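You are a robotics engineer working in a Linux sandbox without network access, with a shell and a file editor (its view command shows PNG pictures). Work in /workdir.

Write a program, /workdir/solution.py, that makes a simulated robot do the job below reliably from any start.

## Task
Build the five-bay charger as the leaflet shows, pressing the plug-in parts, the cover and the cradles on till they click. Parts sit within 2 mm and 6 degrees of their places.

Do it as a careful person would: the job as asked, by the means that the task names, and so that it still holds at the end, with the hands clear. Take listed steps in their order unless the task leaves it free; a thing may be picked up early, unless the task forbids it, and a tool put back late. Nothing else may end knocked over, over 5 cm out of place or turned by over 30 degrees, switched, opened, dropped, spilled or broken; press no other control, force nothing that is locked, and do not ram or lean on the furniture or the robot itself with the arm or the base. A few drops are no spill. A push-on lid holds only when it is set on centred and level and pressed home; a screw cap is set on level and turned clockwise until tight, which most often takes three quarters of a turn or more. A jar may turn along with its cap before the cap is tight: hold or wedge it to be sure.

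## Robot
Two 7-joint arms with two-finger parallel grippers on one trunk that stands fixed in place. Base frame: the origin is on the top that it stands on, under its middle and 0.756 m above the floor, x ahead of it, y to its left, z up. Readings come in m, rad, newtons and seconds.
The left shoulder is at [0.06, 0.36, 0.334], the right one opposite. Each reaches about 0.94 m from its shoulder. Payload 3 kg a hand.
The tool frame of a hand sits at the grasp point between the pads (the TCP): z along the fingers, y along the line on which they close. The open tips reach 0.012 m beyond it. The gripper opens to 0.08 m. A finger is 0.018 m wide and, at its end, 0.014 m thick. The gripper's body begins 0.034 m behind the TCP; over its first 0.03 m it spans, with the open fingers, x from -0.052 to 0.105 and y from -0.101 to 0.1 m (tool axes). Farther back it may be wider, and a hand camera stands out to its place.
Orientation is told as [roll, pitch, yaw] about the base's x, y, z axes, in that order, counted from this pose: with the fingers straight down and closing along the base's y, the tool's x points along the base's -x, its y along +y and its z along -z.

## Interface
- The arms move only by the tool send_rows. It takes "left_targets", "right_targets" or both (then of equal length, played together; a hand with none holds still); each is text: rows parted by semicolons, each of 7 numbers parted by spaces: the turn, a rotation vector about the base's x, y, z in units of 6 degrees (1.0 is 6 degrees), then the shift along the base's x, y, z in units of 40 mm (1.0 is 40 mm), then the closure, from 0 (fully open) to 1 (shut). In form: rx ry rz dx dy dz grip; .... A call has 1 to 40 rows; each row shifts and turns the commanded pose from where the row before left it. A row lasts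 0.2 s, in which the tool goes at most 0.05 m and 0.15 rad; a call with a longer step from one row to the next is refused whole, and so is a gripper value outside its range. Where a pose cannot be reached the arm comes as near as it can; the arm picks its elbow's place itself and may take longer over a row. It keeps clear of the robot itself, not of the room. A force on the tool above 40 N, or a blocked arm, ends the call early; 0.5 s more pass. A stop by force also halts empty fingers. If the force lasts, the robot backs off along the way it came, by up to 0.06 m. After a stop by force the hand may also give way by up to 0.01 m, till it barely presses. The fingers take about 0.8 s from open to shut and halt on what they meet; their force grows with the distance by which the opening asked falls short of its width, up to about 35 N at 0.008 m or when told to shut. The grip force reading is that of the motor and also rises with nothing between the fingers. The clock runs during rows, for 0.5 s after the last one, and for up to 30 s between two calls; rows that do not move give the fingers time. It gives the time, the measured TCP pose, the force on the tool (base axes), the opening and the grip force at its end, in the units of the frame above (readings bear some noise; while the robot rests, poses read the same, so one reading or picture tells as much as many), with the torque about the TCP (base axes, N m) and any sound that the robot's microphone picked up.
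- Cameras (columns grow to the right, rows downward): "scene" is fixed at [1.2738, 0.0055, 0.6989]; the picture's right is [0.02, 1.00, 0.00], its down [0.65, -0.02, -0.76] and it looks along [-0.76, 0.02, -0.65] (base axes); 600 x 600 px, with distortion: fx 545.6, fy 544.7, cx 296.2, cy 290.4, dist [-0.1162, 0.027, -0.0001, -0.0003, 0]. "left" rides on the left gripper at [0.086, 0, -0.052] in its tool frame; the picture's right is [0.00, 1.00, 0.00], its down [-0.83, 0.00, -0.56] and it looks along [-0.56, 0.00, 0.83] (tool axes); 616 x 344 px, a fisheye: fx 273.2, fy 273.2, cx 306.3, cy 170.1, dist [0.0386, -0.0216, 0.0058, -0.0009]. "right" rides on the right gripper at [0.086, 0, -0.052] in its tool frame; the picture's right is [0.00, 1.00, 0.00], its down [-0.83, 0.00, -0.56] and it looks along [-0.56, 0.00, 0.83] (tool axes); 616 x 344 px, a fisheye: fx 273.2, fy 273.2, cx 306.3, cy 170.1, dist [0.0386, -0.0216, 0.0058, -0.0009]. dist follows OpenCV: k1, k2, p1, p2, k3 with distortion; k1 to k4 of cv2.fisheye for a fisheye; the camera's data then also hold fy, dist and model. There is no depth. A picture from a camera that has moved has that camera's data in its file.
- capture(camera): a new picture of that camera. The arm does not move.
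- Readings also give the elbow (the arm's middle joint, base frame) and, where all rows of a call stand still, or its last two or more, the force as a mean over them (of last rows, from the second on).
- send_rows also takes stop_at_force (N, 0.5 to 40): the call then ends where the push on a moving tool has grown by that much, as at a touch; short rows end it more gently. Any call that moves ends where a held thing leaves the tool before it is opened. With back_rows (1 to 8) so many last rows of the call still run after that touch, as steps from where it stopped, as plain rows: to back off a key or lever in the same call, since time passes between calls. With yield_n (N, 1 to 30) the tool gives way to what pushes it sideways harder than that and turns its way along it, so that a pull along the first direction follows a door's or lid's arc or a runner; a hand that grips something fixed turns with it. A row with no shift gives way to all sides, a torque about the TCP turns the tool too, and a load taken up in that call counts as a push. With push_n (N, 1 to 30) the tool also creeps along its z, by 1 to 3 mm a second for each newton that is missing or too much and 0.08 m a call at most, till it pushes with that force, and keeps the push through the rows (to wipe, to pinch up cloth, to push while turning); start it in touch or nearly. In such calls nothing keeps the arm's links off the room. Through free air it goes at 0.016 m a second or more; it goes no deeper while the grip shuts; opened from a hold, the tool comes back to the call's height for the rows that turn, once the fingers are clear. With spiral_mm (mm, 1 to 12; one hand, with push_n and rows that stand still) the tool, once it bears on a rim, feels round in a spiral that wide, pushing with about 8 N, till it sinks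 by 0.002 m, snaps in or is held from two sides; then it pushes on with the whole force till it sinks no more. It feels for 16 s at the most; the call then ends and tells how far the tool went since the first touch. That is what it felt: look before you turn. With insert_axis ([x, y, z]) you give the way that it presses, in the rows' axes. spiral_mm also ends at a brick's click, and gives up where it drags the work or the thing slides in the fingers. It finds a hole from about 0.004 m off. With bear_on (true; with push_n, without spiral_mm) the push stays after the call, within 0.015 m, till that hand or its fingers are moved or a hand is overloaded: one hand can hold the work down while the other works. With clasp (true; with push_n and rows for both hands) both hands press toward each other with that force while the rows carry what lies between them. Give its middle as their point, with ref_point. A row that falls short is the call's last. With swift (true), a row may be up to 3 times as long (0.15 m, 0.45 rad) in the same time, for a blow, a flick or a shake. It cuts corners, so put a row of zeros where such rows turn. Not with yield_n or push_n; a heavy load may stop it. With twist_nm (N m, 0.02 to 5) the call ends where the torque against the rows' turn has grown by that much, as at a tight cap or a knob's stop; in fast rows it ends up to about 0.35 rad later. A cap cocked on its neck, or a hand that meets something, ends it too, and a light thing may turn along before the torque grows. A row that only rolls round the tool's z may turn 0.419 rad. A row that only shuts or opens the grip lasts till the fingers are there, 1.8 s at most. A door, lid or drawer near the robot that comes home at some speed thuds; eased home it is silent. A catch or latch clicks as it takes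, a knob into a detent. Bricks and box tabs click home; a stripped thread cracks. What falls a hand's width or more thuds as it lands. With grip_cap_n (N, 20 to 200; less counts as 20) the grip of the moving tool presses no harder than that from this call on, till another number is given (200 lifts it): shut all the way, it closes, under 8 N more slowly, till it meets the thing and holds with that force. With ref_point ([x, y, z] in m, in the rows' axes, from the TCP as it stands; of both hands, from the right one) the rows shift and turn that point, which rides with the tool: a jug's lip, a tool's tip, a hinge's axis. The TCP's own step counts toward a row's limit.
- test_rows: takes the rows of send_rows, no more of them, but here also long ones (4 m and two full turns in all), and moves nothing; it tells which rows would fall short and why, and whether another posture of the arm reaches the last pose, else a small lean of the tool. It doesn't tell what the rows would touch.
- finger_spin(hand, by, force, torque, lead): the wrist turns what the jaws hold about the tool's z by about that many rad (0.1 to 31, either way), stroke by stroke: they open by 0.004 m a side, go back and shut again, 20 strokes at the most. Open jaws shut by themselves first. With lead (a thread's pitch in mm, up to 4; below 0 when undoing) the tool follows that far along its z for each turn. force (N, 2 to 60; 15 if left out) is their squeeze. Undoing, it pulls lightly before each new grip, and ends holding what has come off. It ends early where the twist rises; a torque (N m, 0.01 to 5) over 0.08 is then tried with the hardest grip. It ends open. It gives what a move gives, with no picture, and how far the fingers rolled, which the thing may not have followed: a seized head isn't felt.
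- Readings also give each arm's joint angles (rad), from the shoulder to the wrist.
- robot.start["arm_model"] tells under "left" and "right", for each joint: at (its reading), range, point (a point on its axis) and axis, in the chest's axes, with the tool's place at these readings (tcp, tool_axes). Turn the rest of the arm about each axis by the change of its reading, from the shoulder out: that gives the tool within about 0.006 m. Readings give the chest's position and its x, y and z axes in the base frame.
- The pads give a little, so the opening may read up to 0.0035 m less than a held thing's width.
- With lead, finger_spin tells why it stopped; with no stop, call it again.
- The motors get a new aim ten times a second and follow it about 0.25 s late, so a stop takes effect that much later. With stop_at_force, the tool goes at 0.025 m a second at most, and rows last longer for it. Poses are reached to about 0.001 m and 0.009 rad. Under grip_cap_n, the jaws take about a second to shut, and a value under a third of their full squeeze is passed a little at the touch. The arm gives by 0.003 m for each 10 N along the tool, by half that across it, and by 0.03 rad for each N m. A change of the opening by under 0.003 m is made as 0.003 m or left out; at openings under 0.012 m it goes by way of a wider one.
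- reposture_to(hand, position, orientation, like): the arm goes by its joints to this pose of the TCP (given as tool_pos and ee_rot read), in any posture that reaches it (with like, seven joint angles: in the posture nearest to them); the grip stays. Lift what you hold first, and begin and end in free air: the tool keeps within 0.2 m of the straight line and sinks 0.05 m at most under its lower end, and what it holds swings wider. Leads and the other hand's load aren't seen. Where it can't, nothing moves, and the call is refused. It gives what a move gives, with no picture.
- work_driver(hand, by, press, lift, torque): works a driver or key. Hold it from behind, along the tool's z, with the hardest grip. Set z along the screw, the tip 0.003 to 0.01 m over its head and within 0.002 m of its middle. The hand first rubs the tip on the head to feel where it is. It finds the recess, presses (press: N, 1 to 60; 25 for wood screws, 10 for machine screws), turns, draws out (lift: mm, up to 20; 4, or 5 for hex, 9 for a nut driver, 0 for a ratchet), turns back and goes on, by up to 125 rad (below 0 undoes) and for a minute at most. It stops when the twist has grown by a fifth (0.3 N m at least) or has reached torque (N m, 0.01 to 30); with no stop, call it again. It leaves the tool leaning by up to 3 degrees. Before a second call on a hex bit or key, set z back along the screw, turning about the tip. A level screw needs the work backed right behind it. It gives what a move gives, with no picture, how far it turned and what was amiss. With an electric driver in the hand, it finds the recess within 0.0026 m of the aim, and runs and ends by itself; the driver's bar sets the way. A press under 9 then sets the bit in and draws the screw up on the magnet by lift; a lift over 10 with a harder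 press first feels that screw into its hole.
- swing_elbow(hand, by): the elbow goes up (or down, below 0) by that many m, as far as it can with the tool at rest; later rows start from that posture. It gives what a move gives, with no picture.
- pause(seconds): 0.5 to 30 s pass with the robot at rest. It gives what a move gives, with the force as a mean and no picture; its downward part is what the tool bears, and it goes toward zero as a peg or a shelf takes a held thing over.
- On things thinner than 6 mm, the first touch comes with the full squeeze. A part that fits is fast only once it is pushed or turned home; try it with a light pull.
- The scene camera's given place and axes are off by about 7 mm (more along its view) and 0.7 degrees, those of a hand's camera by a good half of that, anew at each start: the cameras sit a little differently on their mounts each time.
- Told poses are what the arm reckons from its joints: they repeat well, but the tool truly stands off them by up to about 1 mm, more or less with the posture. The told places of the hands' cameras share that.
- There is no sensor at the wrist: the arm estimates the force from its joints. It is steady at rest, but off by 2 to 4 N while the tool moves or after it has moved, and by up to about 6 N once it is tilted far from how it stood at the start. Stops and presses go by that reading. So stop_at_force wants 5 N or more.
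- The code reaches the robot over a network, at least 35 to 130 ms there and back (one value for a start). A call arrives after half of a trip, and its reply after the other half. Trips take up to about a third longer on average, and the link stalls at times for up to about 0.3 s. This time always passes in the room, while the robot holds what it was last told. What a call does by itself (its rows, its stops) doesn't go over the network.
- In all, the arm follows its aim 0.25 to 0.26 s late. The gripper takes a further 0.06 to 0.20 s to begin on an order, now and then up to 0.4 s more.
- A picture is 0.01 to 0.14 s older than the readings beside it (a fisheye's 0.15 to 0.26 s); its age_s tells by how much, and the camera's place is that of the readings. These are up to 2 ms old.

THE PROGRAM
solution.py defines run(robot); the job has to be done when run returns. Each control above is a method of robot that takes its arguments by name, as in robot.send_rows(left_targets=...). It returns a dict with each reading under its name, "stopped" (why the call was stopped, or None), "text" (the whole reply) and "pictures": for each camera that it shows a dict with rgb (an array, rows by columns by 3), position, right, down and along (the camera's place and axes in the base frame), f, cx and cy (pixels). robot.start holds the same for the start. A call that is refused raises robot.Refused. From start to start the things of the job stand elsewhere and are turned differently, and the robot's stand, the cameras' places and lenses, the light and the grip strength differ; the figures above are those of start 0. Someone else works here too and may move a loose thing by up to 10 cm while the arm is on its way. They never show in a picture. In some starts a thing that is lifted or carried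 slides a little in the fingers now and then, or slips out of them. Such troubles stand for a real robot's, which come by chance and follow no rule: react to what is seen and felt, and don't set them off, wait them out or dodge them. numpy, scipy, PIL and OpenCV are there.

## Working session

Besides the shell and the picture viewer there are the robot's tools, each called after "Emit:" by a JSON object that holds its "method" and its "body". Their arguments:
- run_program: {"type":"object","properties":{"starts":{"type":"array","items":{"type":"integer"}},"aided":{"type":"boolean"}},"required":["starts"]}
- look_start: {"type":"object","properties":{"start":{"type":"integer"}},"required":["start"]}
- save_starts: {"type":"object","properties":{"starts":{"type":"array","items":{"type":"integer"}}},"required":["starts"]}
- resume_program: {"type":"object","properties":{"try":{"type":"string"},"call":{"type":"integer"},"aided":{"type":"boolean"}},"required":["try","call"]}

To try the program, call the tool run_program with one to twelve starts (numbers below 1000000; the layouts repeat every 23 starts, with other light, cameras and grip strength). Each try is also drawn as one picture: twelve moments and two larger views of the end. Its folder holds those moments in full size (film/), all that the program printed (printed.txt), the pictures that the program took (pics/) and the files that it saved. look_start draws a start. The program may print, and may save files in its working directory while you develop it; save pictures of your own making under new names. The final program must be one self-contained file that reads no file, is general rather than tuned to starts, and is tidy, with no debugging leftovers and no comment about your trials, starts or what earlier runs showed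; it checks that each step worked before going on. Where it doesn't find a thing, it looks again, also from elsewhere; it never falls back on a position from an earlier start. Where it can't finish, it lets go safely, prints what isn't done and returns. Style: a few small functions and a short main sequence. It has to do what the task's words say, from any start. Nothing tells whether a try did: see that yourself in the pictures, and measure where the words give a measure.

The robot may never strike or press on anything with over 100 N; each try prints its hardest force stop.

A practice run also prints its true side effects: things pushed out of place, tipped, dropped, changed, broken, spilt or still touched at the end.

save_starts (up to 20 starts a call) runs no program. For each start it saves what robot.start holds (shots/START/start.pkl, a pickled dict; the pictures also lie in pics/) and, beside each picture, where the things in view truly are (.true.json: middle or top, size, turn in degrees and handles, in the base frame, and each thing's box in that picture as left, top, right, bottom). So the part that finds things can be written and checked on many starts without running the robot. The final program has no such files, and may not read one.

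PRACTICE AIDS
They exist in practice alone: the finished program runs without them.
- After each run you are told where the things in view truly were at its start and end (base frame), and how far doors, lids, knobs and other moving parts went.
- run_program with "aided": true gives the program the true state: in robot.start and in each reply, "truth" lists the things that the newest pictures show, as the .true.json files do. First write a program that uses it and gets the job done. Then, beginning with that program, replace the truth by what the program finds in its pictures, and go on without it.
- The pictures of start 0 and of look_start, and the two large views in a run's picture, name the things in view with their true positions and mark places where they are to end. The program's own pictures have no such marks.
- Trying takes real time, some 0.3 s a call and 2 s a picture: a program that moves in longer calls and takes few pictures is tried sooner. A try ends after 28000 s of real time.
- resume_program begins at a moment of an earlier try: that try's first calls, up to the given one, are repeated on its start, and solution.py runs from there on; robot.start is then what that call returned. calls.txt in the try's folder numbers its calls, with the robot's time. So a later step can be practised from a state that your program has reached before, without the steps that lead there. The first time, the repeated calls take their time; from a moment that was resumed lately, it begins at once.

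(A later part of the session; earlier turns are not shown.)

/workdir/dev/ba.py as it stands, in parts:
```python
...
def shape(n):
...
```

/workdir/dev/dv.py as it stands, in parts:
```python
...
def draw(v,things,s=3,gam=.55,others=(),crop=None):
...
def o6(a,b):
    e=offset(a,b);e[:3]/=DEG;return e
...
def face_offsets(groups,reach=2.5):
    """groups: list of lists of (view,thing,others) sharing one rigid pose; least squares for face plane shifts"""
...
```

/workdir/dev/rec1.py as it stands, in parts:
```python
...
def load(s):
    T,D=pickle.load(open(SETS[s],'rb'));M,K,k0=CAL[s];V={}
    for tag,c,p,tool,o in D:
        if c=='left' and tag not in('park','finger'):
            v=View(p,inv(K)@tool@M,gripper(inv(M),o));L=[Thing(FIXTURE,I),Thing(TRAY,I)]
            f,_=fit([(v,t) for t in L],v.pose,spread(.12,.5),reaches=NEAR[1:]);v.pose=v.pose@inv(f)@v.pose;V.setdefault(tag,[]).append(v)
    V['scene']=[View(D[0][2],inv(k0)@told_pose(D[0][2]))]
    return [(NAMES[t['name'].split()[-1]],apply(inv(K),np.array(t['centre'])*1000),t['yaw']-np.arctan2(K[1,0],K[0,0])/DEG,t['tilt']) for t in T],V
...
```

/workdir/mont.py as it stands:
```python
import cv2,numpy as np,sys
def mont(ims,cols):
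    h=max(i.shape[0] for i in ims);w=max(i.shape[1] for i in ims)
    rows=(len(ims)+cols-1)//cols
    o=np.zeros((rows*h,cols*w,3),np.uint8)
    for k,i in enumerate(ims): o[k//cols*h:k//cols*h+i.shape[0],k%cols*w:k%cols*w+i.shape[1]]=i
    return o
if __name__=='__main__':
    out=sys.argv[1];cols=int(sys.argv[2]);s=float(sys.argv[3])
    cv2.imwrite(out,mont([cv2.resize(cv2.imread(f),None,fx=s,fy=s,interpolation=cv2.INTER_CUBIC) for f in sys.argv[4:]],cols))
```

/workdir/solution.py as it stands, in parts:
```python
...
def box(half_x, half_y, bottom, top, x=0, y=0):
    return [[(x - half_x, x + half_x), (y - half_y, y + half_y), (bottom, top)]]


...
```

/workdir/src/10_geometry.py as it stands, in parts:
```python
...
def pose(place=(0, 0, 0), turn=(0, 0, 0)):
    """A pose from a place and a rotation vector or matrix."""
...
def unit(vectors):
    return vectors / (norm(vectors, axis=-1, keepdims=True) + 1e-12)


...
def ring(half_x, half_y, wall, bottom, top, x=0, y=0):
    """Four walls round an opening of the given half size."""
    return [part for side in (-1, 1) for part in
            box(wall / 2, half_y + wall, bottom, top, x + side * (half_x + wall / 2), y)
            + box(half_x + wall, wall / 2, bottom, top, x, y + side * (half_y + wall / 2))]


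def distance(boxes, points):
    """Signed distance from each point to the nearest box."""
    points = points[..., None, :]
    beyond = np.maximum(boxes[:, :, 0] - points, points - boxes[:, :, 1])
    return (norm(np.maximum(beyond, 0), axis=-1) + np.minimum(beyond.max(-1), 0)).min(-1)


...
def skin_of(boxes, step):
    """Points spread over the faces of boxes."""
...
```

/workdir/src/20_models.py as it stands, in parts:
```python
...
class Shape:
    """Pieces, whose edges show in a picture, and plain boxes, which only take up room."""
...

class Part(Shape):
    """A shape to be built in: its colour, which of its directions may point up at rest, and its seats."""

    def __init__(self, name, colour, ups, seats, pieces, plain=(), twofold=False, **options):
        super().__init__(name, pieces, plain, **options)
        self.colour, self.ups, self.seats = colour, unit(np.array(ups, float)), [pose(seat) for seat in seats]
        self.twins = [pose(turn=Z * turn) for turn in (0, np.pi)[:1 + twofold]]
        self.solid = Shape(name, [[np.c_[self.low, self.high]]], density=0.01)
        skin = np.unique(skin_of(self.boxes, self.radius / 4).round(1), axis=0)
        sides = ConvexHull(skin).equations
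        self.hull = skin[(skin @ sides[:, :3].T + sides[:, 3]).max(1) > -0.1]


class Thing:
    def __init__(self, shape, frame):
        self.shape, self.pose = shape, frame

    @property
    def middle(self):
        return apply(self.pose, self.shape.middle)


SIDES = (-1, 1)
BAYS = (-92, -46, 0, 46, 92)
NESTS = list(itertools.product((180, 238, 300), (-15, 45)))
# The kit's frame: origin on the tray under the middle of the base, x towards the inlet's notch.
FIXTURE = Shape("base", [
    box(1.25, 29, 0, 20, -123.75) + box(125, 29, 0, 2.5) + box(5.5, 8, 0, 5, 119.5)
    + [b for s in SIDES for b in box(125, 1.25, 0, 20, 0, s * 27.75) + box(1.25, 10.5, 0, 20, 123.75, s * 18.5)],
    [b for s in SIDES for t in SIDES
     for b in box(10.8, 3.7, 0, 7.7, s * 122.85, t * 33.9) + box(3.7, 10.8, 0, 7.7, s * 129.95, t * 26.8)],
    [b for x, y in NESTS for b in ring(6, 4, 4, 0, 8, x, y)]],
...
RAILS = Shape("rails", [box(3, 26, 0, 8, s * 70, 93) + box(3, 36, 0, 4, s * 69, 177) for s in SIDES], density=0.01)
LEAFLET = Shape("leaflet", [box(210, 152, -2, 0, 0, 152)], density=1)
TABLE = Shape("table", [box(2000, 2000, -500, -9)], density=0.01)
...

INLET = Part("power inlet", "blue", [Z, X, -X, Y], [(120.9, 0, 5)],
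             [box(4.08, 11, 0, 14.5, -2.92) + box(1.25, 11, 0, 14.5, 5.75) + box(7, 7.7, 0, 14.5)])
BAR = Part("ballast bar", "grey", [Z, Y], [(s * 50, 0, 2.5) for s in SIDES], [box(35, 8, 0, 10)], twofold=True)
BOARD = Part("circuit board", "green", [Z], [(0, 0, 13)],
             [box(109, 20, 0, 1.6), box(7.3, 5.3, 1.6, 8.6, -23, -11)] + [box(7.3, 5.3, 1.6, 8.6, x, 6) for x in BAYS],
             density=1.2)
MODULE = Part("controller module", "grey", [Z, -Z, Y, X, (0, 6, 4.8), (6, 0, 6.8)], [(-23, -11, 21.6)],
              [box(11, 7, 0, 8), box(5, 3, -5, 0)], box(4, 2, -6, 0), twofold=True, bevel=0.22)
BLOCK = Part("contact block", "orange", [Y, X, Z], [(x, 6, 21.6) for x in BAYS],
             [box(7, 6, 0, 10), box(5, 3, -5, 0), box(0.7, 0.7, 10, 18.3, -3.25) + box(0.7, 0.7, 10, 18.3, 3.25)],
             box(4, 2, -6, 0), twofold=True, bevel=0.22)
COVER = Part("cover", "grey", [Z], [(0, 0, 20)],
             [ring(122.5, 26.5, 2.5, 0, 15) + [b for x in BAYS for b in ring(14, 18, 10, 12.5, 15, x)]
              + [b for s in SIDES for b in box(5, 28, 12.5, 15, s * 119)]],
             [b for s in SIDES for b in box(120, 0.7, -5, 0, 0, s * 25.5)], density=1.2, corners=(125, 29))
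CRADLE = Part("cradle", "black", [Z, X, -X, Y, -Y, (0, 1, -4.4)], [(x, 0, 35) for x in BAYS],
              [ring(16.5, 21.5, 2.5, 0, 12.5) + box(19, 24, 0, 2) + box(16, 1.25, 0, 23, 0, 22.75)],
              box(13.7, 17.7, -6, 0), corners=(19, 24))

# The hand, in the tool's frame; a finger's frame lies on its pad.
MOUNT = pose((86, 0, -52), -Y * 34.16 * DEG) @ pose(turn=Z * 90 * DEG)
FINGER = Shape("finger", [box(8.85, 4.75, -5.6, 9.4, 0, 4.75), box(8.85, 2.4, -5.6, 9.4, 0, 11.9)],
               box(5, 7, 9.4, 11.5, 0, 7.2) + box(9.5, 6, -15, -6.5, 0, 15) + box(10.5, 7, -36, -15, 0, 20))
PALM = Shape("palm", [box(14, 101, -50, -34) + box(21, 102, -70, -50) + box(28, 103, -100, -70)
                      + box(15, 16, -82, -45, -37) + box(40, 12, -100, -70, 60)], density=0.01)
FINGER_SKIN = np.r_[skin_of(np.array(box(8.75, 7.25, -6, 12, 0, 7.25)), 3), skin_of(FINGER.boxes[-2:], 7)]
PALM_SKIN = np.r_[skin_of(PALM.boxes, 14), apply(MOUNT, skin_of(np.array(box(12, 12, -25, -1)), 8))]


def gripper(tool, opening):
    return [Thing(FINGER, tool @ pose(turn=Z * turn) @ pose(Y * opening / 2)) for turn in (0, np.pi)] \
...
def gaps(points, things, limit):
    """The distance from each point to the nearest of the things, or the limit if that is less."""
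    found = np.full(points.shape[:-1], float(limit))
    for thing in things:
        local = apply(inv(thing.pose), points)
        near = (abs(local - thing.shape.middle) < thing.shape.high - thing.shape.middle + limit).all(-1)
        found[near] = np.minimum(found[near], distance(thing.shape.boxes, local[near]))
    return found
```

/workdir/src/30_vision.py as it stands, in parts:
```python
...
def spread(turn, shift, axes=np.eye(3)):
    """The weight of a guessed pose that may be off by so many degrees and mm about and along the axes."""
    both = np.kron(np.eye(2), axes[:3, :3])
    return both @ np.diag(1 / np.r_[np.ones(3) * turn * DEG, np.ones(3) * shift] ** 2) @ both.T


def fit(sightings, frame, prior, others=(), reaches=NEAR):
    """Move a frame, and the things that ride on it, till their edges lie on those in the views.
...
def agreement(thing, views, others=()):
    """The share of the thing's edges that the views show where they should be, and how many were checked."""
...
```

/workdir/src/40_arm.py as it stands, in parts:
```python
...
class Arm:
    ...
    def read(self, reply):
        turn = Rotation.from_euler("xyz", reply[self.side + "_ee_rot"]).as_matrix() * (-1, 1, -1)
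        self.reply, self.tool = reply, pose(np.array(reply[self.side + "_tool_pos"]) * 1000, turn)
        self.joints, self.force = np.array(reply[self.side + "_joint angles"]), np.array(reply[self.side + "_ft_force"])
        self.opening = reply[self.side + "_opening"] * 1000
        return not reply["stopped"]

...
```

```bash
cd /workdir && cat src/50_finding.py src/55_parts.py src/60_bench.py; cat dev/build.sh dev/x1.py dev/x2.py dev/rec.py
```

```text
# ---------------------------------------------------------------- finding things

def grid(xs, ys, z=0):
    return np.stack(np.broadcast_arrays(*np.meshgrid(xs, ys), z), -1).astype(float)


def find_kit(view):
    """The pose of the light tray with the dark base on it, from a view in the robot's frame."""
    plan = sample(view.image[..., 0], view.project(grid(np.arange(-100, 1200, 4), np.arange(-600, 800, 4))))
    cells = grid(np.arange(-400, 401, 4), np.arange(-400, 401, 4))
    guesses = []
    for heading in np.arange(0, 360, 3) * DEG:
        local = apply(pose(TRAY.middle * (1, 1, 0), -Z * heading), cells)
        outside, base = distance(TRAY.boxes, local), distance(np.array(box(127, 31, 0, 1)), local)
        sketch = np.where(outside > 0, 0.4, base > 0).astype(np.float32)
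        near = outside < 25
        sketch = near * (sketch - sketch[near].mean())
        _, score, _, corner = cv2.minMaxLoc(cv2.matchTemplate(plan, sketch, cv2.TM_CCORR))
        guesses.append((score, pose((300 + 4 * corner[0], 4 * corner[1] - 200, 0), Z * heading)))
    best = max(guesses, key=lambda guess: guess[0])[1]
    options = []
    for turn in (0, np.pi):
        kit = best @ pose(turn=Z * turn) @ pose(-TRAY.middle * (1, 1, 0))
        kit, _ = fit([(view, Thing(shape, kit)) for shape in (FIXTURE, TRAY)], kit, spread((1, 1, 3), 12), reaches=WIDE)
        options.append((agreement(Thing(FIXTURE, kit), [view])[0], kit))
    return max(options, key=lambda option: option[0])


def find_leaflet(view):
    frames = np.array([pose((0, y, TABLE.high[2]), Z * turn * DEG) @ pose(turn=X * 60 * DEG)
                       for turn in range(-24, 25, 2) for y in range(200, 420, 40)])
    shifts = grid(np.arange(-150, 151, 6), np.arange(-20, 21, 5)).reshape(-1, 3)
    leaflet = Thing(LEAFLET, likeliest(LEAFLET, frames, shifts, [view], 6)[0])
    leaflet.pose, _ = fit([(view, leaflet)], leaflet.pose, spread((0.3, 0.3, 3), (20, 20, 1)), reaches=WIDE[3:])
    return agreement(leaflet, [view])[0], leaflet


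def find_tcp(views):
    """Where the point between the fingers lies in the frame of the camera that took the views."""
    views = [(View(view.picture, np.eye(4)), view.own) for view in views]
    shifts = np.array(list(itertools.product(np.arange(-12, 12.1, 1.5), repeat=3)))
    scores = sum(likeness(FINGER, finger.pose[None], shifts[None], [view], 1.2) for view, own in views for finger in own[:2])
    shift = pose(shifts[scores.argmax()])
    fingers = [(view, Thing(FINGER, shift @ finger.pose)) for view, own in views for finger in own[:2]]
    return fit(fingers, shift @ inv(MOUNT), spread(0.05, 3))[0][:3, 3]


def find_mount(views, tools, kit):
    """The true place of a hand camera on its tool, and of the kit, from views of the fixture and the fingers."""
    tcp = find_tcp(views)
    mount = inv(pose(tcp, MOUNT[:3, :3].T))
    for view, tool in zip(views, tools):
        view.pose = inv(kit) @ tool @ mount
    turns = np.array([pose(turn=Z * turn * DEG) for turn in range(-2, 3)])
    shifts = np.array(list(itertools.product(np.arange(-44, 45, 4.0), repeat=3)))
    scores = sum(likeness(shape, turns, shifts, views, 4) for shape in (FIXTURE, TRAY))
    turn, shift = np.unravel_index(scores.argmax(), scores.shape)
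    kit = kit @ pose(shifts[shift]) @ turns[turn]

    def misfit(steps):
        place, camera = nudged(kit, np.r_[0, 0, steps[:4]]), nudged(mount, steps[4:])
        misses = [root @ offset(seen, view.pose @ inv(tool @ camera) @ place)
                  for view, tool, (seen, root) in zip(views, tools, fits)]
        return np.r_[np.ravel(misses), 10 * apply(camera, tcp)]

    for reaches in (WIDE[3:], NEAR, NEAR[2:]):
        fits = []
        for view, tool in zip(views, tools):
            view.pose = inv(kit) @ tool @ mount
            seen, weight = fit([(view, Thing(shape, np.eye(4))) for shape in (FIXTURE, TRAY)], np.eye(4),
                               spread(0.3, 2), reaches=reaches)
            fits.append((seen, np.linalg.cholesky(inv(inv(weight + spread(90, 900)) + inv(spread(0.1, 0.5)))).T))
        steps = least_squares(misfit, np.zeros(10), loss="soft_l1", x_scale="jac").x
        kit, mount = nudged(kit, np.r_[0, 0, steps[:4]]), nudged(mount, steps[4:])
    return mount, kit, misfit(np.zeros(10)).std()


def tint(colours, name):
    """How surely, from 0 to 1, each colour is the named one."""
    red, green, blue = np.moveaxis(np.log(np.maximum(colours, 0) + 8), -1, 0)
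    bright, neutral = colours.mean(-1), 3 - 10 * abs(blue - red + 0.05)
    tests = {"orange": (10 * (red - green) - 1.5, 10 * (green - blue) - 1),
             "blue": (10 * (blue + 0.6 * red - 1.6 * green) - 0.7, 10 * (blue - red) - 2),
             "green": (10 * (green - red) - 0.5, 10 * (green - blue)),
             "black": (neutral, (105 - bright) / 60),
             "grey": (neutral, (bright - 35) / 30)}
    return np.clip(np.minimum(*tests[name]), 0, 1)


def cues(part, cells, views, things):
    """A map of where such a part may lie: its colour, and corners that no known thing accounts for."""
    total, count = 0, 0.3
    for view in views:
        shown = view.sees(cells.reshape(-1, 3), things).reshape(cells.shape[:2]).astype(np.float32)
        shown = cv2.erode(shown, np.ones((3, 3))) * (200 / norm(cells - view.eye, axis=-1)) ** 2
        colours = sample(view.image, view.project(cells))
        cue = tint(colours, part.colour)
        if part.colour == "grey":
            down, right = np.gradient(np.log(np.maximum(colours, 0).mean(2) + 20))
            doubled = (shown > 0) * cue * (right + 1j * down) ** 2 / (right ** 2 + down ** 2 + 0.002)
            cue = gaussian_filter(abs(doubled), 3) - 0.8 * abs(gaussian_filter(doubled, 3))
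        total, count = total + shown * cue, count + shown
    return gaussian_filter(total / count, part.radius / 6)


def floor_under(points, things):
    """The height of whatever lies level under each point."""
    heights = np.full(points.shape[:-1], TABLE.high[2])
    for thing in things:
        local = apply(inv(thing.pose), points)
        for (xs, ys, zs) in thing.shape.boxes if thing.pose[2, 2] > 0.99 and thing.shape.high[2] < 30 else ():
            over = (local[..., 0] > xs[0]) & (local[..., 0] < xs[1]) & (local[..., 1] > ys[0]) & (local[..., 1] < ys[1])
            heights[over] = np.maximum(heights[over], zs[1] + thing.pose[2, 3])
    return heights


def lying(part, up, heading):
    """The pose, about its middle, of a part that lies with the given direction up."""
    return pose(turn=Z * heading) @ pose(turn=Rotation.align_vectors([Z], [up])[0].as_matrix()) @ pose(-part.middle)


def merit(thing, views, things):
    """How well the views bear a part out, in its edges and its colour."""
    part = thing.shape
    points = apply(thing.pose, part.points + 0.2 * part.faces.sum(1))[::3]
    colours = [sample(view.image, view.project(points)[None])[0, view.sees(points, things)] for view in views]
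    share = tint(np.concatenate(colours), part.colour).sum() / (sum(map(len, colours)) + 1)
    return agreement(thing, views, things)[0] * min(1, 0.4 + share)


def settle(part, frame, views, things, leaning):
    """Refine a rough pose, by ever finer trials and then by a fit."""
    free = (leaning, leaning, 1)
    turns = np.array(list(itertools.product(*[range(-n, n + 1) for n in free]))) * min(5, 200 / part.radius) * DEG
    shifts = np.array(list(itertools.product(range(-3, 4), range(-3, 4), range(-2 * leaning, 2 * leaning + 1))))
    for scale in (1, 0.5):
        frames = np.array([nudged(frame @ pose(part.middle), np.r_[turn * scale, 0, 0, 0]) for turn in turns])
        step = 0.04 * part.radius * scale
        frame = likeliest(part, frames @ pose(-part.middle), shifts * step, views, 0.6 * step)[0]
    thing, prior = Thing(part, frame), spread(10, 3) if leaning else spread((0.5, 0.5, 10), (5, 5, 0.2))
    middle, _ = fit([(view, thing) for view in views], frame @ pose(part.middle), prior, things, (4, 3, 3, 2.5, 2.5))
    return Thing(part, middle @ pose(-part.middle))


def recognise(part, spot, views, things, leaning):
    """The part that best explains the views, lying near the spot either flat or leaning, and its merit."""
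    rim = spot + grid(*[np.linspace(-0.7, 0.7, 3) * part.radius] * 2).reshape(-1, 3)
    views = sorted(views, key=lambda view: -view.sees(rim, things).mean() * unit(view.eye - spot)[2] / norm(view.eye - spot))[:4]
    things = [t for t in things if norm(t.middle - spot) < t.shape.radius + part.radius + 60]
    headings = np.arange(0, 360, 12 if part.radius < 35 else 6) * DEG
    leans = [np.array([np.cos(way), np.sin(way), 0]) * lean * DEG
             for lean in (17, 34) for way in np.arange(0, 360, 1020 / lean) * DEG] if leaning else [Z * 0]
    frames = np.array([pose(spot, lean) @ lying(part, up, heading)
                       for lean in leans for up in part.ups[:1 if leaning else None] for heading in headings
                       if heading < 3.14 or abs(up[2]) < 1 or len(part.twins) == 1])
    span = np.arange(-2 * int(part.radius), 2 * int(part.radius) + 1)
    floor = floor_under(spot + grid(span, span), things)
    shifts = np.tile(grid(*[np.linspace(-0.55, 0.55, 15) * part.radius] * 2).reshape(-1, 3), (len(frames), 1, 1))
    for frame, moves in zip(frames, shifts):
        hull = apply(frame, part.hull)
        column, row = np.moveaxis((0.85 * (hull - spot) + moves[:, None] - span[0] + 0.5).astype(int)[..., :2], -1, 0)
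        moves[:, 2] = (floor[row, column] - hull[:, 2]).max(1)
    options = [settle(part, frame, views, things, leaning)
               for frame in likeliest(part, frames, shifts, views, 0.05 * part.radius, 6)]
    return max(((merit(thing, views, things) - 0.04 * leaning, thing) for thing in options), key=lambda option: option[0])


def find_parts(part, count, cells, views, things):
    """Up to count such parts among the cells, the surest first."""
    cells = cells + Z * (np.ptp(part.boxes[0, 2]) / 2 + (10 if part.radius > 100 else 0))
    cue, options = cues(part, cells, views, things), []
    for _ in range(count + 7):
        peak = np.unravel_index(cue.argmax(), cue.shape)
        if cue[peak] < 0.03 or sum(score > 0.65 for score, _ in options) >= count:
            break
        known = things + [thing for score, thing in options if score > 0.55]
        best = recognise(part, cells[peak], views, known, False)
        if best[0] < 0.65 and cue[peak] > 0.3:
            best = max(best, recognise(part, cells[peak], views, known, True), key=lambda option: option[0])
        LOG.append((part.name, cells[peak], cue[peak], best))
        cue[norm(cells - cells[peak], axis=-1) < 0.7 * part.radius] = 0
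        if best[0] > 0.55:
            cue[gaps(cells, [best[1]], 6) < 5] = 0
        options.append(best)
    found = []
    for score, thing in sorted(options, key=lambda option: -option[0]):
        if score > 0.42 and gaps(thing.middle[None], [Thing(part.solid, t.pose) for t in found], 9)[0] > 2:
            thing.score = score
            found.append(thing)
    return found[:count]
LOG=[]


# ---------------------------------------------------------------- moving and looking about the bench

DOWN = pose(turn=Y * np.pi)


class Bench:
    """The arms and what they know of their surroundings, all kept in the kit's frame."""

    def __init__(self, robot):
        self.robot, self.arms = robot, [Arm(robot, "left"), Arm(robot, "right")]
        self.kit, self.parts, self.room = np.eye(4), [], []
        self.landmarks = [Thing(FIXTURE, np.eye(4)), Thing(TRAY, np.eye(4))]

    def things(self, but=None):
        return self.landmarks + self.room + [part for part in self.parts if part is not but]

    def tool(self, arm):
        return inv(self.kit) @ arm.tool

    def clearance(self, arm, joints, points, things):
        """For each posture, the least gap between the things and the arm or the points that ride on its tool."""
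        tools = inv(self.kit) @ arm.tools(joints)
        hand = points @ tools[:, :3, :3].mT + tools[:, None, :3, 3]
        body = apply(inv(self.kit), arm.body(joints))
        return np.minimum(gaps(hand, things, 15).min(1), (gaps(body, things, 80) - BALLS[:, 4]).min(1))

    def outline(self, arm):
        load = [apply(arm.load.pose, skin_of(arm.load.shape.boxes, 10))] if arm.load else []
        return np.concatenate([PALM_SKIN, finger_skins(arm.opening)] + load)

    def route(self, arm, joints):
        """Postures that lead to the given one, lifted as far as it takes to keep clear of everything."""
        ends, points = np.array([arm.joints, joints]), self.outline(arm)
        things = self.things() + [thing for other in self.arms if other is not arm
                                  for thing in gripper(self.tool(other), other.opening)]
        margin = min(14, self.clearance(arm, ends, points, things).min() - 1)
        lifted = [[arm.solve(raised(arm.tools(end[None])[0], lift)[None], end)[0][0] for end in ends]
                  for lift in (40, 90, 160, 260)]
        for way in [[]] + lifted + [[lifted[-1][0], arm.parked, lifted[-1][1]]]:
            path = np.concatenate([np.linspace(a, b, int(abs(b - a) @ (30, 30, 20, 20, 10, 10, 8)) + 2)
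                                   for a, b in zip([arm.joints] + way, way + [joints])])
            if self.clearance(arm, path, points, things).min() > margin:
                return way + [joints]
        raise Trouble(f"there is no clear way for the {arm.side} arm")

    def travel(self, arm, joints):
        """Take an arm to a posture, with the other one parked."""
        if abs(arm.joints - joints).max() < 0.1 and joints is arm.parked:
            return
        for other in self.arms:
            if other is not arm and joints is not arm.parked:
                self.travel(other, other.parked)
        for posture in self.route(arm, joints):
            if not arm.swing(posture):
                raise Trouble(arm.reply["stopped"])

    def snap(self, arm):
        """A picture from an arm's camera, placed where the arm reckons it to be."""
        picture = self.robot.capture(camera=arm.side)["pictures"][arm.side]
        return View(picture, self.tool(arm) @ arm.mount, gripper(inv(arm.mount), arm.opening))

    def vantage(self, target, height, arms):
        """An arm, and three postures from which its camera sees the target from about that high."""
        spots = np.array([(-0.6, -0.5, 1), (-0.25, 0, 1), (-0.6, 0.5, 1)])
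        choices = list(itertools.product(np.arange(12) * 30 * DEG, (0, 0.4, 0.8), (0, 25, 60)))
        tools = np.array([pose(target, Z * heading) @ DOWN @ pose(turn=Y * tilt) @ pose(-MOUNT[:3, 3] - spot * (height + more))
                          for heading, tilt, more in choices for spot in spots])
        options = []
        for arm in arms:
            joints, strain = arm.solve(self.kit @ tools)
            for (_, tilt, more), trio, strains in zip(choices, joints.reshape(-1, 3, 7), strain.reshape(-1, 3)):
                effort = abs(np.diff(np.r_[[arm.joints], trio], axis=0)).max(1).sum()
                options.append((strains.max() + tilt + more / 30 + 0.3 * effort + 3 * self.arms.index(arm), arm, trio))
        for cost, arm, trio in sorted(options, key=lambda option: option[0]):
            if cost < np.inf and self.clearance(arm, trio, np.r_[PALM_SKIN, finger_skins(80)], self.things()).min() > 14:
                return arm, trio
        raise Trouble("no camera can be brought to look there")
#!/bin/bash
# build.sh [extra files]: solution.py = src + extras
cd /workdir; cat src/*.py "$@" > solution.py; python3 -m py_compile solution.py && wc -l solution.py

np.set_printoptions(suppress=True,linewidth=170,precision=2)
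def o6(a,b):
    e=offset(a,b);e[:3]/=DEG;return e
def kit_truth(T):
    b=[t for t in T if 'board' in t['name']][0];return pose(np.array(b['centre'])*1000,Z*b['yaw']*DEG)@pose((0,-93,-12.3))

def run(robot):
    import pickle
    b=Bench(robot); T=robot.start['truth']; b.kit=K=kit_truth(T); D=[]
    for a in b.arms:
        a.move(raised(a.tool,420-a.tool[2,3]),40); a.swing(a.parked)
    for c in ('scene','left','right'):
        r=robot.capture(camera=c); D.append(('park',c,r['pictures'][c],b.arms[c=='right'].tool,80))
        if c=='scene': T=r['truth']
    names={'inlet':INLET,'bar':BAR,'board':BOARD,'block':BLOCK,'module':MODULE,'cover':COVER,'cradle':CRADLE}
    P=[(names[t['name'].split()[-1]],apply(inv(K),np.array(t['centre'])*1000),t) for t in T]
    b.parts=[Thing(s,pose(p,Z*t['yaw']*DEG)@pose(turn=K[:3,:3].T)@pose(-s.middle)) for s,p,t in P]
    b.room=[Thing(TABLE,np.eye(4)),Thing(OUT_OF_BOUNDS,np.eye(4)),Thing(POLE,inv(K))]+[Thing(LEAFLET,pose((x,y,-9),X*61*DEG)) for x in (-50,70) for y in (220,300,360)]
    def views(tag,p,h,arms):
        try: a,trio=b.vantage(np.array(p,float),h,arms)
        except Trouble as e: print(tag,p,e); return
        for q in trio:
            b.travel(a,q); D.append((tag,a.side,b.snap(a).picture,a.tool,a.opening))
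        return a
    for i,(x,y) in enumerate(((0,40),(-240,130),(-240,-30),(240,-30),(240,130))):
        views('survey',(x,y,0),230,b.arms)
    a=views('kit',(0,-10,0),130,b.arms)
    for g in (40,12,80): a.grip(g); D.append(('finger',a.side,b.snap(a).picture,a.tool,a.opening))
    odd=lambda t:-abs((t['tilt']+45)%90-45)
    for shape,n in ((INLET,1),(CRADLE,2),(BAR,1),(BLOCK,2),(MODULE,1)):
        for i in sorted([i for i in range(len(P)) if P[i][0] is shape],key=lambda i:odd(P[i][2]))[:n]:
            views(i,P[i][1],110,b.arms)
    pickle.dump((T,D),open('data.pkl','wb'))

class _Rec:
    def __init__(s,r): s._r=r; s.start=r.start; s.Refused=r.Refused; s.log=[('start',{},r.start)]
    def __getattr__(s,n):
        f=getattr(s._r,n)
        def g(**k):
            o=f(**k); s.log.append((n,k,o)); return o
        return g
_run=run
def run(robot):
    import pickle
    r=_Rec(robot)
    try: _run(r)
    finally: pickle.dump(r.log,open('log.pkl','wb'))
```

```bash
cd /workdir && cat dev/dv.py dev/rec1.py dev/rec2.py dev/par.sh; cat tab.py; python3 tab.py 0; ls runs; ls runs/009_start2; ls v | head -50
```

```text
import glob,pickle,sys,time
sys.path.insert(0,'/workdir')
for f in sorted(glob.glob('/workdir/src/*.py')): exec(compile(open(f).read(),f,'exec'))
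from mont import mont
np.set_printoptions(suppress=True,linewidth=170,precision=2)
def draw(v,things,s=3,gam=.55,others=(),crop=None):
    im=cv2.resize((255*(v.picture['rgb']/255)**gam).astype(np.uint8)[...,::-1],None,fx=s,fy=s,interpolation=cv2.INTER_CUBIC)
    for th in things:
        k=v.edges(th,list(things)+list(others))
        for u in (v.project(apply(th.pose,th.shape.points[k]))+.5)*s-.5: cv2.circle(im,tuple(np.round(u*4).astype(int)),3,(0,0,255),-1,cv2.LINE_AA,2)
    if crop is not None:
        c=(v.project(crop[0])*s).astype(int);r=crop[1]
        im=cv2.copyMakeBorder(im,r,r,r,r,0);c=np.clip(c,0,np.array(im.shape[1::-1])-2*r);im=im[c[1]:c[1]+2*r,c[0]:c[0]+2*r]
    return im
def o6(a,b):
    e=offset(a,b);e[:3]/=DEG;return e
def tool_of(r,h): return pose(np.array(r[h+'_tool_pos'])*1000,Rotation.from_euler('xyz',r[h+'_ee_rot']).as_matrix()@np.diag([-1.,1,-1]))
def kit_truth(T):
    b=[t for t in T if 'board' in t['name']][0];return pose(np.array(b['centre'])*1000,Z*b['yaw']*DEG)@pose((0,-93,-12.3))
SETS={int(f.split('start')[1].split('/')[0]):f for f in glob.glob('/workdir/runs/00[89]_*/data.pkl')}
NAMES={'inlet':INLET,'bar':BAR,'board':BOARD,'block':BLOCK,'module':MODULE,'cover':COVER,'cradle':CRADLE}
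def face_offsets(groups,reach=2.5):
    """groups: list of lists of (view,thing,others) sharing one rigid pose; least squares for face plane shifts"""
    sh=groups[0][0][1].shape;keys={};idx=np.zeros((len(sh.points),2),int)
    for i,(p,f) in enumerate(zip(sh.points,sh.faces)):
        for k in (0,1):
            a=abs(f[k]).argmax();idx[i,k]=keys.setdefault(('xyz'[a],round(float(p[a]),2)),len(keys))
    n=len(keys);H=np.eye(n)*3;g=np.zeros(n)
    for G in groups:
        A=[];b=[];w=[]
        for v,th,ot in G:
            c=v.edges(th,ot)
            if not len(c): continue
            P,pull,miss,st=v.match(th,c,reach);r=np.zeros((len(c),n+6));r[:,n:]=np.c_[np.cross(P-G[0][1].pose[:3,3],pull),pull]
            for k in (0,1): r[np.arange(len(c)),idx[c,k]]+=((abs(unit(sh.faces[c,k]))@th.pose[:3,:3].T)*pull).sum(1)
            A.append(r);b.append(miss);w.append(st**2/(1+(miss/1.2)**2)**2)
        if not A: continue
        A=np.concatenate(A);b=np.concatenate(b);w=np.concatenate(w);h=A.T@(A*w[:,None]);e=A.T@(w*b);hi=inv(h[n:,n:]+spread(.5,2))
        H+=h[:n,:n]-h[:n,n:]@hi@h[n:,:n];g+=e[:n]-h[:n,n:]@hi@e[n:]
    x=np.linalg.solve(H,g)
    print(sh.name,' '.join('%s%g>%.2f'%(*k,k[1]+x[i]) for k,i in sorted(keys.items()) if H[i,i]>40))
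exec(open('/workdir/dev/dv.py').read())
CAL=pickle.load(open('/workdir/dev/cal.pkl','rb'));I=np.eye(4)
def load(s):
    T,D=pickle.load(open(SETS[s],'rb'));M,K,k0=CAL[s];V={}
    for tag,c,p,tool,o in D:
        if c=='left' and tag not in('park','finger'):
            v=View(p,inv(K)@tool@M,gripper(inv(M),o));L=[Thing(FIXTURE,I),Thing(TRAY,I)]
            f,_=fit([(v,t) for t in L],v.pose,spread(.12,.5),reaches=NEAR[1:]);v.pose=v.pose@inv(f)@v.pose;V.setdefault(tag,[]).append(v)
    V['scene']=[View(D[0][2],inv(k0)@told_pose(D[0][2]))]
    return [(NAMES[t['name'].split()[-1]],apply(inv(K),np.array(t['centre'])*1000),t['yaw']-np.arctan2(K[1,0],K[0,0])/DEG,t['tilt']) for t in T],V
def cmp(th,P):
    p=min([p for p in P if p[0] is th.shape],key=lambda p:norm(p[1]-th.middle));m=360/len(th.shape.twins)
    dy=(np.arctan2(th.pose[1,0],th.pose[0,0])/DEG-p[2]+m/2)%m-m/2;dt=np.arccos(np.clip(th.pose[2,2],-1,1))/DEG-p[3]
    bad=norm(th.middle-p[1])>2.5 or abs(dy)>6 or abs(dt)>6
    return '%.2f'%th.score+(' !![%s dy%.0f dt%.0f t%d]'%((th.middle-p[1]).round(1),dy,dt,p[3]) if bad else ''),np.r_[th.middle-p[1],dy,dt]
if __name__=='__main__':
  for s in map(int,sys.argv[1:]):
    P,V=load(s);things=[Thing(x,I) for x in (FIXTURE,TRAY,RAILS)];cells=grid(np.arange(-440,440,2),np.arange(-180,260,2));print('\n==',s,end='')
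    for part in (BOARD,COVER,CRADLE,INLET,BLOCK,BAR,MODULE):
        t=time.time();LOG.clear();F=find_parts(part,len(part.seats),cells,V['survey']+V['scene'],things);things+=F
        print('  %s %.0fs %d/%d'%(part.name[-6:],time.time()-t,len(F),len(part.seats)),*[cmp(th,P)[0] for th in F],'| false',*['%.2f:%.2f%s'%(l[2],l[3][0],l[3][1].middle.round().astype(int)) for l in LOG if l[3][0]>.42 and min(norm(p[1]-l[3][1].middle) for p in P if p[0] is part)>8][:3],end=';')
    pickle.dump([(t.shape.name,t.pose) for t in things[3:]],open(f'/workdir/dev/found{s}.pkl','wb'))
__name__='x';exec(open('/workdir/dev/rec1.py').read())
R=[]
for s in map(int,sys.argv[1:]):
    P,V=load(s);print('==',s,end='')
    fixed=[Thing(x,I) for x in (FIXTURE,TRAY,RAILS)]+[Thing(p[0],pose(p[1],Z*p[2]*DEG)@pose(-p[0].middle)) for p in P if p[0] in(BOARD,COVER)]
    for i in V:
        if isinstance(i,str): continue
        part,c=P[i][:2];r=np.arange(-24,25,2)*(1+(part.radius>20));cells=grid(c[0]+r,c[1]+r);LOG.clear()
        F=find_parts(part,1,cells,V[i],fixed)
        print(' |',part.name[-5:],*[cmp(th,P)[0] for th in F],end='')
        th=F[0] if F else max([l[3] for l in LOG],key=lambda o:o[0])[1] if LOG else None
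        if th: th.score=getattr(th,'score',0);R.append((s,i,part.name,th.pose,th.score,cmp(th,P)))
    print()
pickle.dump(R,open(f'/tmp/rec2_{sys.argv[1]}.pkl','wb'))
export OMP_NUM_THREADS=1 OPENBLAS_NUM_THREADS=1; python3 $1 2 3 4 5 6 > /tmp/o1 2>&1 & python3 $1 8 9 13 14 17 > /tmp/o2 2>&1; wait; cat /tmp/o1 /tmp/o2
import json,numpy as np,pickle,sys
for s in map(int,sys.argv[1:]):
    T={}
    for c in ['scene','left','right']:
        for t in json.load(open(f'shots/{s}/pics/000_{c}.true.json'))['things']:
            T[(t['name'],tuple(t['centre']))]=t
    T=list(T.values())
    b=[t for t in T if 'board' in t['name']][0]
    a=np.radians(b['yaw']);R=np.array([[np.cos(a),np.sin(a)],[-np.sin(a),np.cos(a)]])
    d=pickle.load(open(f'shots/{s}/start.pkl','rb'))
    print('==',s,len(T),'board',b['centre'],b['yaw'],'L',d['left_tool_pos'],'R',d['right_tool_pos'],np.round(d['left_ee_rot'],1),np.round(d['right_ee_rot'],1))
    o=''
    for t in T:
        if t is b: continue
        p=R@(np.array(t['centre'][:2])-b['centre'][:2])*1000
        o+=f"{t['name'].split()[-1][:4]}({p[0]:.0f},{p[1]:.0f},{1000*(t['centre'][2]-b['centre'][2]):.0f} y{(t['yaw']-b['yaw']+180)%360-180:.0f}"+(f" t{t['tilt']}" if t['tilt'] else '')+") "
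    print(o)
== 0 16 board [0.537, 0.138, 0.016] 37.0 L [0.5053, 0.2404, 0.2407] R [0.5234, -0.2102, 0.3188] [0. 0. 0.] [0. 0. 0.]
inle(-343,58,-5 y118) bar(-234,64,-8 y-38) bar(236,82,-8 y-112) bloc(260,-145,-7 y-178 t90) bloc(274,-189,-16 y-128 t90) bloc(85,-178,-16 y112 t90) bloc(154,-80,-7 y29 t90) bloc(198,-203,-16 y64 t90) modu(129,-181,-15 y1) cove(0,84,1 y0) crad(-160,-106,2 y-11) crad(-249,-114,2 y0) crad(-316,-177,-3 y-90 t34) crad(-315,-47,2 y-13) crad(-214,-24,2 y29) 
003_start9
004_start9
005_start19
006_start3
006_start34
007_start19
008_start4
008_start5
009_start13
009_start14
009_start17
009_start2
009_start3
009_start6
009_start8
009_start9
calls.txt
data.pkl
film
film.png
pics
printed.txt
solution.py
a.png
b.png
c.png
```

View /workdir/start0/pics/000_scene.png

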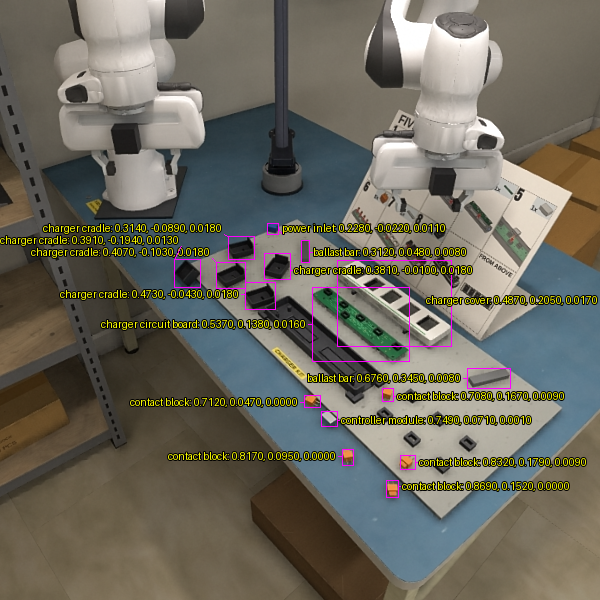

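```bash
cd /workdir && df -h . | tail -1 && cp -r src src_bak1 && python3 - <<'E'
import re
p='src/20_models.py';s=open(p).read()
a=s.index('class Part(Shape):');b=s.index('class Thing:')
s=s[:a]+'''class Part(Shape):
    """A shape to be built in.

    ups are its directions that may point up where it lies, rests those it may be set down with.
    It is gripped along one of the axes by the box called handle. It goes depth mm into its seats
    on the shape called host, and snaps tells whether it must then be pressed till it clicks.
    """

    def __init__(self, name, colour, pieces, plain=(), *, ups, rests, handle, axes, host, seats, depth,
                 snaps=False, twofold=False, **options):
        super().__init__(name, pieces, plain, **options)
        self.colour, self.ups, self.rests = colour, unit(np.array(ups, float)), rests
        self.handle, self.axes = np.array(handle[0], float), axes
        self.host, self.seats, self.depth, self.snaps = host, [pose(seat) for seat in seats], depth, snaps
        self.twins = [pose(turn=Z * turn) for turn in (0, np.pi)[:1 + twofold]]
        self.solid = Shape(name, [[np.c_[self.low, self.high]]], density=0.01)
        skin = np.unique(skin_of(self.boxes, self.radius / 4).round(1), axis=0)
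        sides = ConvexHull(skin).equations
        self.hull = skin[(skin @ sides[:, :3].T + sides[:, 3]).max(1) > -0.1]


'''+s[b:]
a=s.index("FIXTURE = Shape(");b=s.index('LEAFLET = Shape')
s=s[:a]+'''BASE = Shape("base", [
    box(1.25, 29, 0, 20, -123.75) + box(125, 29, 0, 2.5) + box(5.5, 8, 0, 5, 119.5)
    + [b for s in SIDES for b in box(125, 1.25, 0, 20, 0, s * 27.75) + box(1.25, 10.5, 0, 20, 123.75, s * 18.5)]],
    [b for s in SIDES for b in ring(35.4, 8.4, 1.5, 0, 5.5, s * 50) + box(3.5, 3.5, 0, 13, s * 103, 14)
     + box(3.5, 3.5, 0, 13, s * 103, -14) + box(1.8, 1.8, 0, 19, s * 103, -14)], 1.0, (125, 29))
FITTINGS = Shape("stops, nests and rails on the tray", [
    [b for s in SIDES for t in SIDES
     for b in box(10.8, 3.7, 0, 7.7, s * 122.85, t * 33.9) + box(3.7, 10.8, 0, 7.7, s * 129.95, t * 26.8)],
    [b for x, y in NESTS for b in ring(6, 4, 4, 0, 8, x, y)]],
    [b for s in SIDES for b in box(3, 26, 0, 8, s * 70, 93) + box(3, 36, 0, 4, s * 69, 177)], 1.0)
TRAY = Shape("tray", [box(349.3, 149.25, -9, 0, 0, 75)], density=1)
LANDMARKS = (BASE, FITTINGS, TRAY)
'''+s[b:]
a=s.index('INLET = Part(');b=s.index("# The hand, in the tool")
s=s[:a]+'''INLET = Part("power inlet", "blue",
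             [box(4.08, 11, 0, 14.5, -2.92) + box(1.25, 11, 0, 14.5, 5.75) + box(7, 7.7, 0, 14.5)],
             ups=[Z, X, -X, Y], rests=[Z, Y, -Y], handle=box(7, 11, 0, 14.5), axes=[X, Y, Z],
             host=BASE, seats=[(120.9, 0, 5)], depth=15)
BAR = Part("ballast bar", "grey", [box(35, 8, 0, 10)],
           ups=[Z, Y], rests=[Z], handle=box(35, 8, 0, 10), axes=[X, Y, Z],
           host=BASE, seats=[(s * 50, 0, 2.5) for s in SIDES], depth=3, twofold=True)
BOARD = Part("circuit board", "green",
             [box(109, 20, 0, 1.6), box(7.3, 5.3, 1.6, 8.6, -23, -11)] + [box(7.3, 5.3, 1.6, 8.6, x, 6) for x in BAYS],
             ups=[Z], rests=[], handle=box(7.3, 5.3, 1.6, 8.6, 0, 6), axes=[X],
             host=BASE, seats=[(0, 0, 13)], depth=6, density=1.2)
MODULE = Part("controller module", "grey", [box(11, 7, 0, 8), box(5, 3, -5, 0)], box(4, 2, -6, 0),
              ups=[Z, -Z, Y, X, (0, 6, 4.8), (6, 0, 6.8)], rests=[Y, -Y, -Z], handle=box(11, 7, 0, 8), axes=[X, Y],
              host=BOARD, seats=[(-23, -11, 21.6)], depth=6, snaps=True, twofold=True, bevel=0.22)
BLOCK = Part("contact block", "orange",
             [box(7, 6, 0, 10), box(5, 3, -5, 0), box(0.7, 0.7, 10, 18.3, -3.25) + box(0.7, 0.7, 10, 18.3, 3.25)],
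             box(4, 2, -6, 0), ups=[Y, X, Z], rests=[Y, -Y, X, -X], handle=box(7, 6, 0, 10), axes=[X, Y],
             host=BOARD, seats=[(x, 6, 21.6) for x in BAYS], depth=6, snaps=True, twofold=True, bevel=0.22)
COVER = Part("cover", "grey",
             [ring(122.5, 26.5, 2.5, 0, 15) + [b for x in BAYS for b in ring(14, 18, 10, 12.5, 15, x)]
              + [b for s in SIDES for b in box(5, 28, 12.5, 15, s * 119)]],
             [b for s in SIDES for b in box(120, 0.7, -5, 0, 0, s * 25.5)],
             ups=[Z], rests=[], handle=box(32, 10, 12.5, 15), axes=[X],
             host=BASE, seats=[(0, 0, 20)], depth=5, snaps=True, density=1.2, corners=(125, 29))
CRADLE = Part("cradle", "black", [ring(16.5, 21.5, 2.5, 0, 12.5) + box(19, 24, 0, 2) + box(16, 1.25, 0, 23, 0, 22.75)],
              box(13.7, 17.7, -6, 0), ups=[Z, X, -X, Y, -Y, (0, 1, -4.4)], rests=[Z, X, -X],
              handle=box(19, 24, 0, 12.5), axes=[X, Y],
              host=COVER, seats=[(x, 0, 35) for x in BAYS], depth=6, snaps=True, corners=(19, 24))

'''+s[b:]
s=s.replace('''        near = (abs(local - thing.shape.middle) < thing.shape.high - thing.shape.middle + limit).all(-1)
        found[near] = np.minimum(found[near], distance(thing.shape.boxes, local[near]))
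''','''        near = (abs(local - thing.shape.middle) < thing.shape.high - thing.shape.middle + limit).all(-1)
        if near.any():
            local, boxes = local[near], thing.shape.boxes
            for limits in boxes[((boxes[..., 0] < local.max(0) + limit) & (boxes[..., 1] > local.min(0) - limit)).all(1)]:
                found[near] = np.minimum(found[near], distance(limits[None], local))
''')
s=s.replace("ring(14, 18, 10, 12.5, 15, x)]\n              + [b for s in SIDES for b in box(5, 28, 12.5, 15, s * 119)]]","ring(14, 18, 10, 12.5, 15, x)]\n              + [b for s in SIDES for b in box(5, 28, 12.5, 15, s * 119)]]")
open(p,'w').write(s)
p='src/50_finding.py';s=open(p).read()
s=s.replace("for shape in (FIXTURE, TRAY)","for shape in LANDMARKS").replace("Thing(FIXTURE, kit)","Thing(BASE, kit)").replace("views of the fixture and","views of the tray and")
open(p,'w').write(s)
E
sed -i 's/L=\[Thing(FIXTURE,I),Thing(TRAY,I)\]/L=[Thing(x,I) for x in LANDMARKS]/; s/(FIXTURE,TRAY,RAILS)/LANDMARKS/' dev/rec*.py; cat dev/cal.py; cat dev/rec4.py
```

```text
/dev/vda        252G  2.2G   79G   3% /
exec(open('/workdir/dev/dv.py').read())
out={};GR=[]
for s,f in sorted(SETS.items()):
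    T,D=pickle.load(open(f,'rb'));K=kit_truth(T)
    v=View(D[0][2],told_pose(D[0][2]));sc,k0=find_kit(v);k=levelled(k0)
    mk=lambda d:View(d[2],inv(k)@d[3]@MOUNT,gripper(inv(MOUNT),d[4]))
    C=D[3:6]+[d for d in D if d[0]=='kit']
    t=time.time();M,k2,e=find_mount([mk(d) for d in C],[d[3] for d in C],k)
    print(s,'%.1fs %.2f'%(time.time()-t,e),o6(MOUNT,M),o6(K,k2)[2:])
    C=[d for d in D if d[0] in('kit','survey') and d[1]=='left'];V=[mk(d) for d in C]
    M,k2,e=find_mount(V,[d[3] for d in C],k);print('   all %.2f'%e,o6(MOUNT,M),o6(K,k2)[2:])
    out[s]=(M,k2,k0)
    print('      ',*[find_tcp([mk(d)])-inv(M)[:3,3] for d in D if d[0]=='finger'])
    GR.append([(View(d[2],np.eye(4)),f,gripper(pose(inv(M)[:3,3],MOUNT[:3,:3].T),d[4])[1-i:2-i]) for d in D[3:9]+[d for d in D if d[0]=='finger'] for i,f in enumerate(gripper(inv(M),d[4])[:2])])
face_offsets(GR)
pickle.dump(out,open('dev/cal.pkl','wb'))
__name__='x';exec(open('/workdir/dev/rec1.py').read())
R=pickle.load(open('/tmp/rec2_2.pkl','rb'))+pickle.load(open('/tmp/rec2_8.pkl','rb'));C={s:load(s) for s in SETS}
for part in (INLET,CRADLE,BAR,BLOCK,MODULE):
    r=[x for x in R if x[2]==part.name and '!' not in x[5][0]]
    face_offsets([[(v,Thing(part,F),[])] for s,i,n,F,sc,c in r for v in C[s][1][i]])
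    e=np.array([x[5][1] for x in r]);print('   err',e.mean(0),e.std(0))
for sh in (FIXTURE,TRAY): face_offsets([[(v,Thing(sh,I),[]) for v in C[s][1]['survey']+C[s][1]['kit']] for s in C])
```

```bash
cd /workdir && cat > dev/rec5.py <<'E'
__name__='x';exec(open('/workdir/dev/rec1.py').read())
G={BOARD:[],COVER:[]};ims=[]
for s in (2,3,4,6,13,14):
    P,V=load(s);F=dict(pickle.load(open(f'dev/found{s}.pkl','rb')));vs=V['survey']+V['kit']
    for part in G:
        th=Thing(part,F[part.name]);f,_=fit([(v,th) for v in vs],th.pose,spread(3,3));th2=Thing(part,f)
        p=[p for p in P if p[0] is part][0]
        print(s,part.name[-5:],o6(I,th.pose),o6(I,f),'truth',p[1],round(p[2],1),p[3],'%.2f'%agreement(th2,vs)[0])
        G[part].append([(v,th2,[]) for v in vs])
    if s in(3,2): ims+=[draw(v,[G[BOARD][-1][0][1],th2],4,.8,crop=(th2.middle,380))[160:600] for v in (vs[0],vs[4])]
for part in G: face_offsets(G[part])
cv2.imwrite('v/a.png',np.vstack([np.hstack(ims[:2]),np.hstack(ims[2:])]))
E
python3 dev/rec5.py; python3 -c "
import json
for t in json.load(open('/workdir/shots/0/pics/000_scene.true.json'))['things']:
    if t['name'].split()[-1] in ('cover','board','inlet','module'): print(t)"
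```

```text
2 board [-0.58  0.06 -0.02 -0.05 93.01  7.79] [-0.54  0.03  0.02  0.06 92.96  7.6 ] truth [-0.34 92.9  11.5 ] -0.2 0 0.74
2 cover [   0.16   -0.   -176.53  -25.16  187.44    5.47] [  -0.33    1.19 -176.46  -26.76  187.36    8.95] truth [-27.18 186.84  13.5 ] -176.2 0 0.74
3 board [-0.02 -0.01 -0.03  0.17 93.05  7.76] [-0.3   0.01 -0.01 -0.03 93.03  7.85] truth [-0.36 93.36 11.68] 0.3 0 0.82
3 cover [ -0.19  -0.11  -0.01   0.27 176.99   9.07] [ -0.64   0.05   0.02   0.05 176.76   8.7 ] truth [ -0.14 177.04  12.68] 0.3 0 0.68
4 board [-0.11  0.06 -0.1  -0.21 93.56  8.74] [-0.29 -0.01 -0.03  0.19 93.1   7.67] truth [ 0.4  93.92 11.86] 0.1 0 0.81
4 cover [   0.61    0.47 -179.95    1.36  176.81    5.33] [ -0.04   0.1  179.92   0.47 177.23   8.72] truth [ -0.13 177.33  12.86] 0.1 0 0.71
6 board [ 0.04 -0.06 -0.05  0.05 93.01  7.84] [-0.18 -0.04  0.01  0.05 92.98  7.7 ] truth [ 0.44 92.83 12.68] 0.3 0 0.83
6 cover [  0.54   0.21 179.82   1.02 176.95   5.57] [   0.06   -0.11 -179.97    0.26  176.95    8.63] truth [  0.53 177.21  13.68] 0.3 0 0.72
13 board [ 0.2  -0.03 -0.08  0.15 93.12  7.69] [-0.19 -0.06 -0.    0.11 93.05  7.62] truth [ 0.17 94.34 11.04] 0.4 0 0.78
13 cover [ -0.03  -0.04  -8.95  10.22 180.09   9.08] [ -0.03   0.11  -8.93  10.18 180.09   8.93] truth [ 10.79 181.02  13.04] -8.6 0 0.65
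14 board [-0.06  0.   -0.02 -0.04 93.12  7.96] [-0.29  0.06 -0.01 -0.1  93.04  7.77] truth [-0.32 93.61 11.17] -0.1 0 0.80
14 cover [ -0.1   -0.52  -0.12   2.04 177.36   5.64] [ -0.35   0.09   0.01  -0.02 176.88   8.61] truth [ -0.02 177.93  13.17] -0.1 0 0.68
circuit board x-109>-108.87 x-99.3>-99.40 x-84.7>-84.73 x-53.3>-53.36 x-38.7>-38.72 x-30.3>-30.33 x-15.7>-15.69 x-7.3>-7.33 x7.3>7.28 x38.7>38.66 x53.3>53.30 x84.7>84.66 x99.3>99.38 x109>109.14 y-20>-20.12 y-16.3>-16.39 y-5.7>-5.54 y0.7>0.66 y11.3>11.35 y20>20.05 z0>0.66 z1.6>1.33 z8.6>8.33
cover x-125>-125.01 x-106>-106.06 x-78>-77.94 x-60>-59.96 x-32>-32.08 x-14>-13.97 x14>13.92 x32>31.98 x60>60.01 x78>78.02 x106>106.00 x125>124.81 y-29>-29.08 y-18>-18.05 y18>17.97 y29>28.63 z0>-0.80 z12.5>13.47 z15>14.86
{'name': 'power inlet', 'centre': [0.228, -0.022, 0.011], 'size': [0.014, 0.022, 0.015], 'yaw': 155.0, 'tilt': 0, 'foot_top_z': [0.003, 0.018], 'box': [267, 223, 278, 234]}
{'name': 'charger circuit board', 'centre': [0.537, 0.138, 0.016], 'size': [0.218, 0.04, 0.009], 'yaw': 37.0, 'tilt': 0, 'foot_top_z': [0.011, 0.02], 'box': [312, 287, 409, 361]}
{'name': 'controller module', 'centre': [0.749, 0.071, 0.001], 'size': [0.022, 0.014, 0.014], 'yaw': 38.0, 'tilt': 0, 'foot_top_z': [-0.006, 0.008], 'box': [321, 411, 337, 426]}
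{'name': 'charger cover', 'centre': [0.487, 0.205, 0.017], 'size': [0.25, 0.058, 0.02], 'yaw': 37.0, 'tilt': 0, 'foot_top_z': [0.007, 0.027], 'box': [337, 260, 451, 346]}
```

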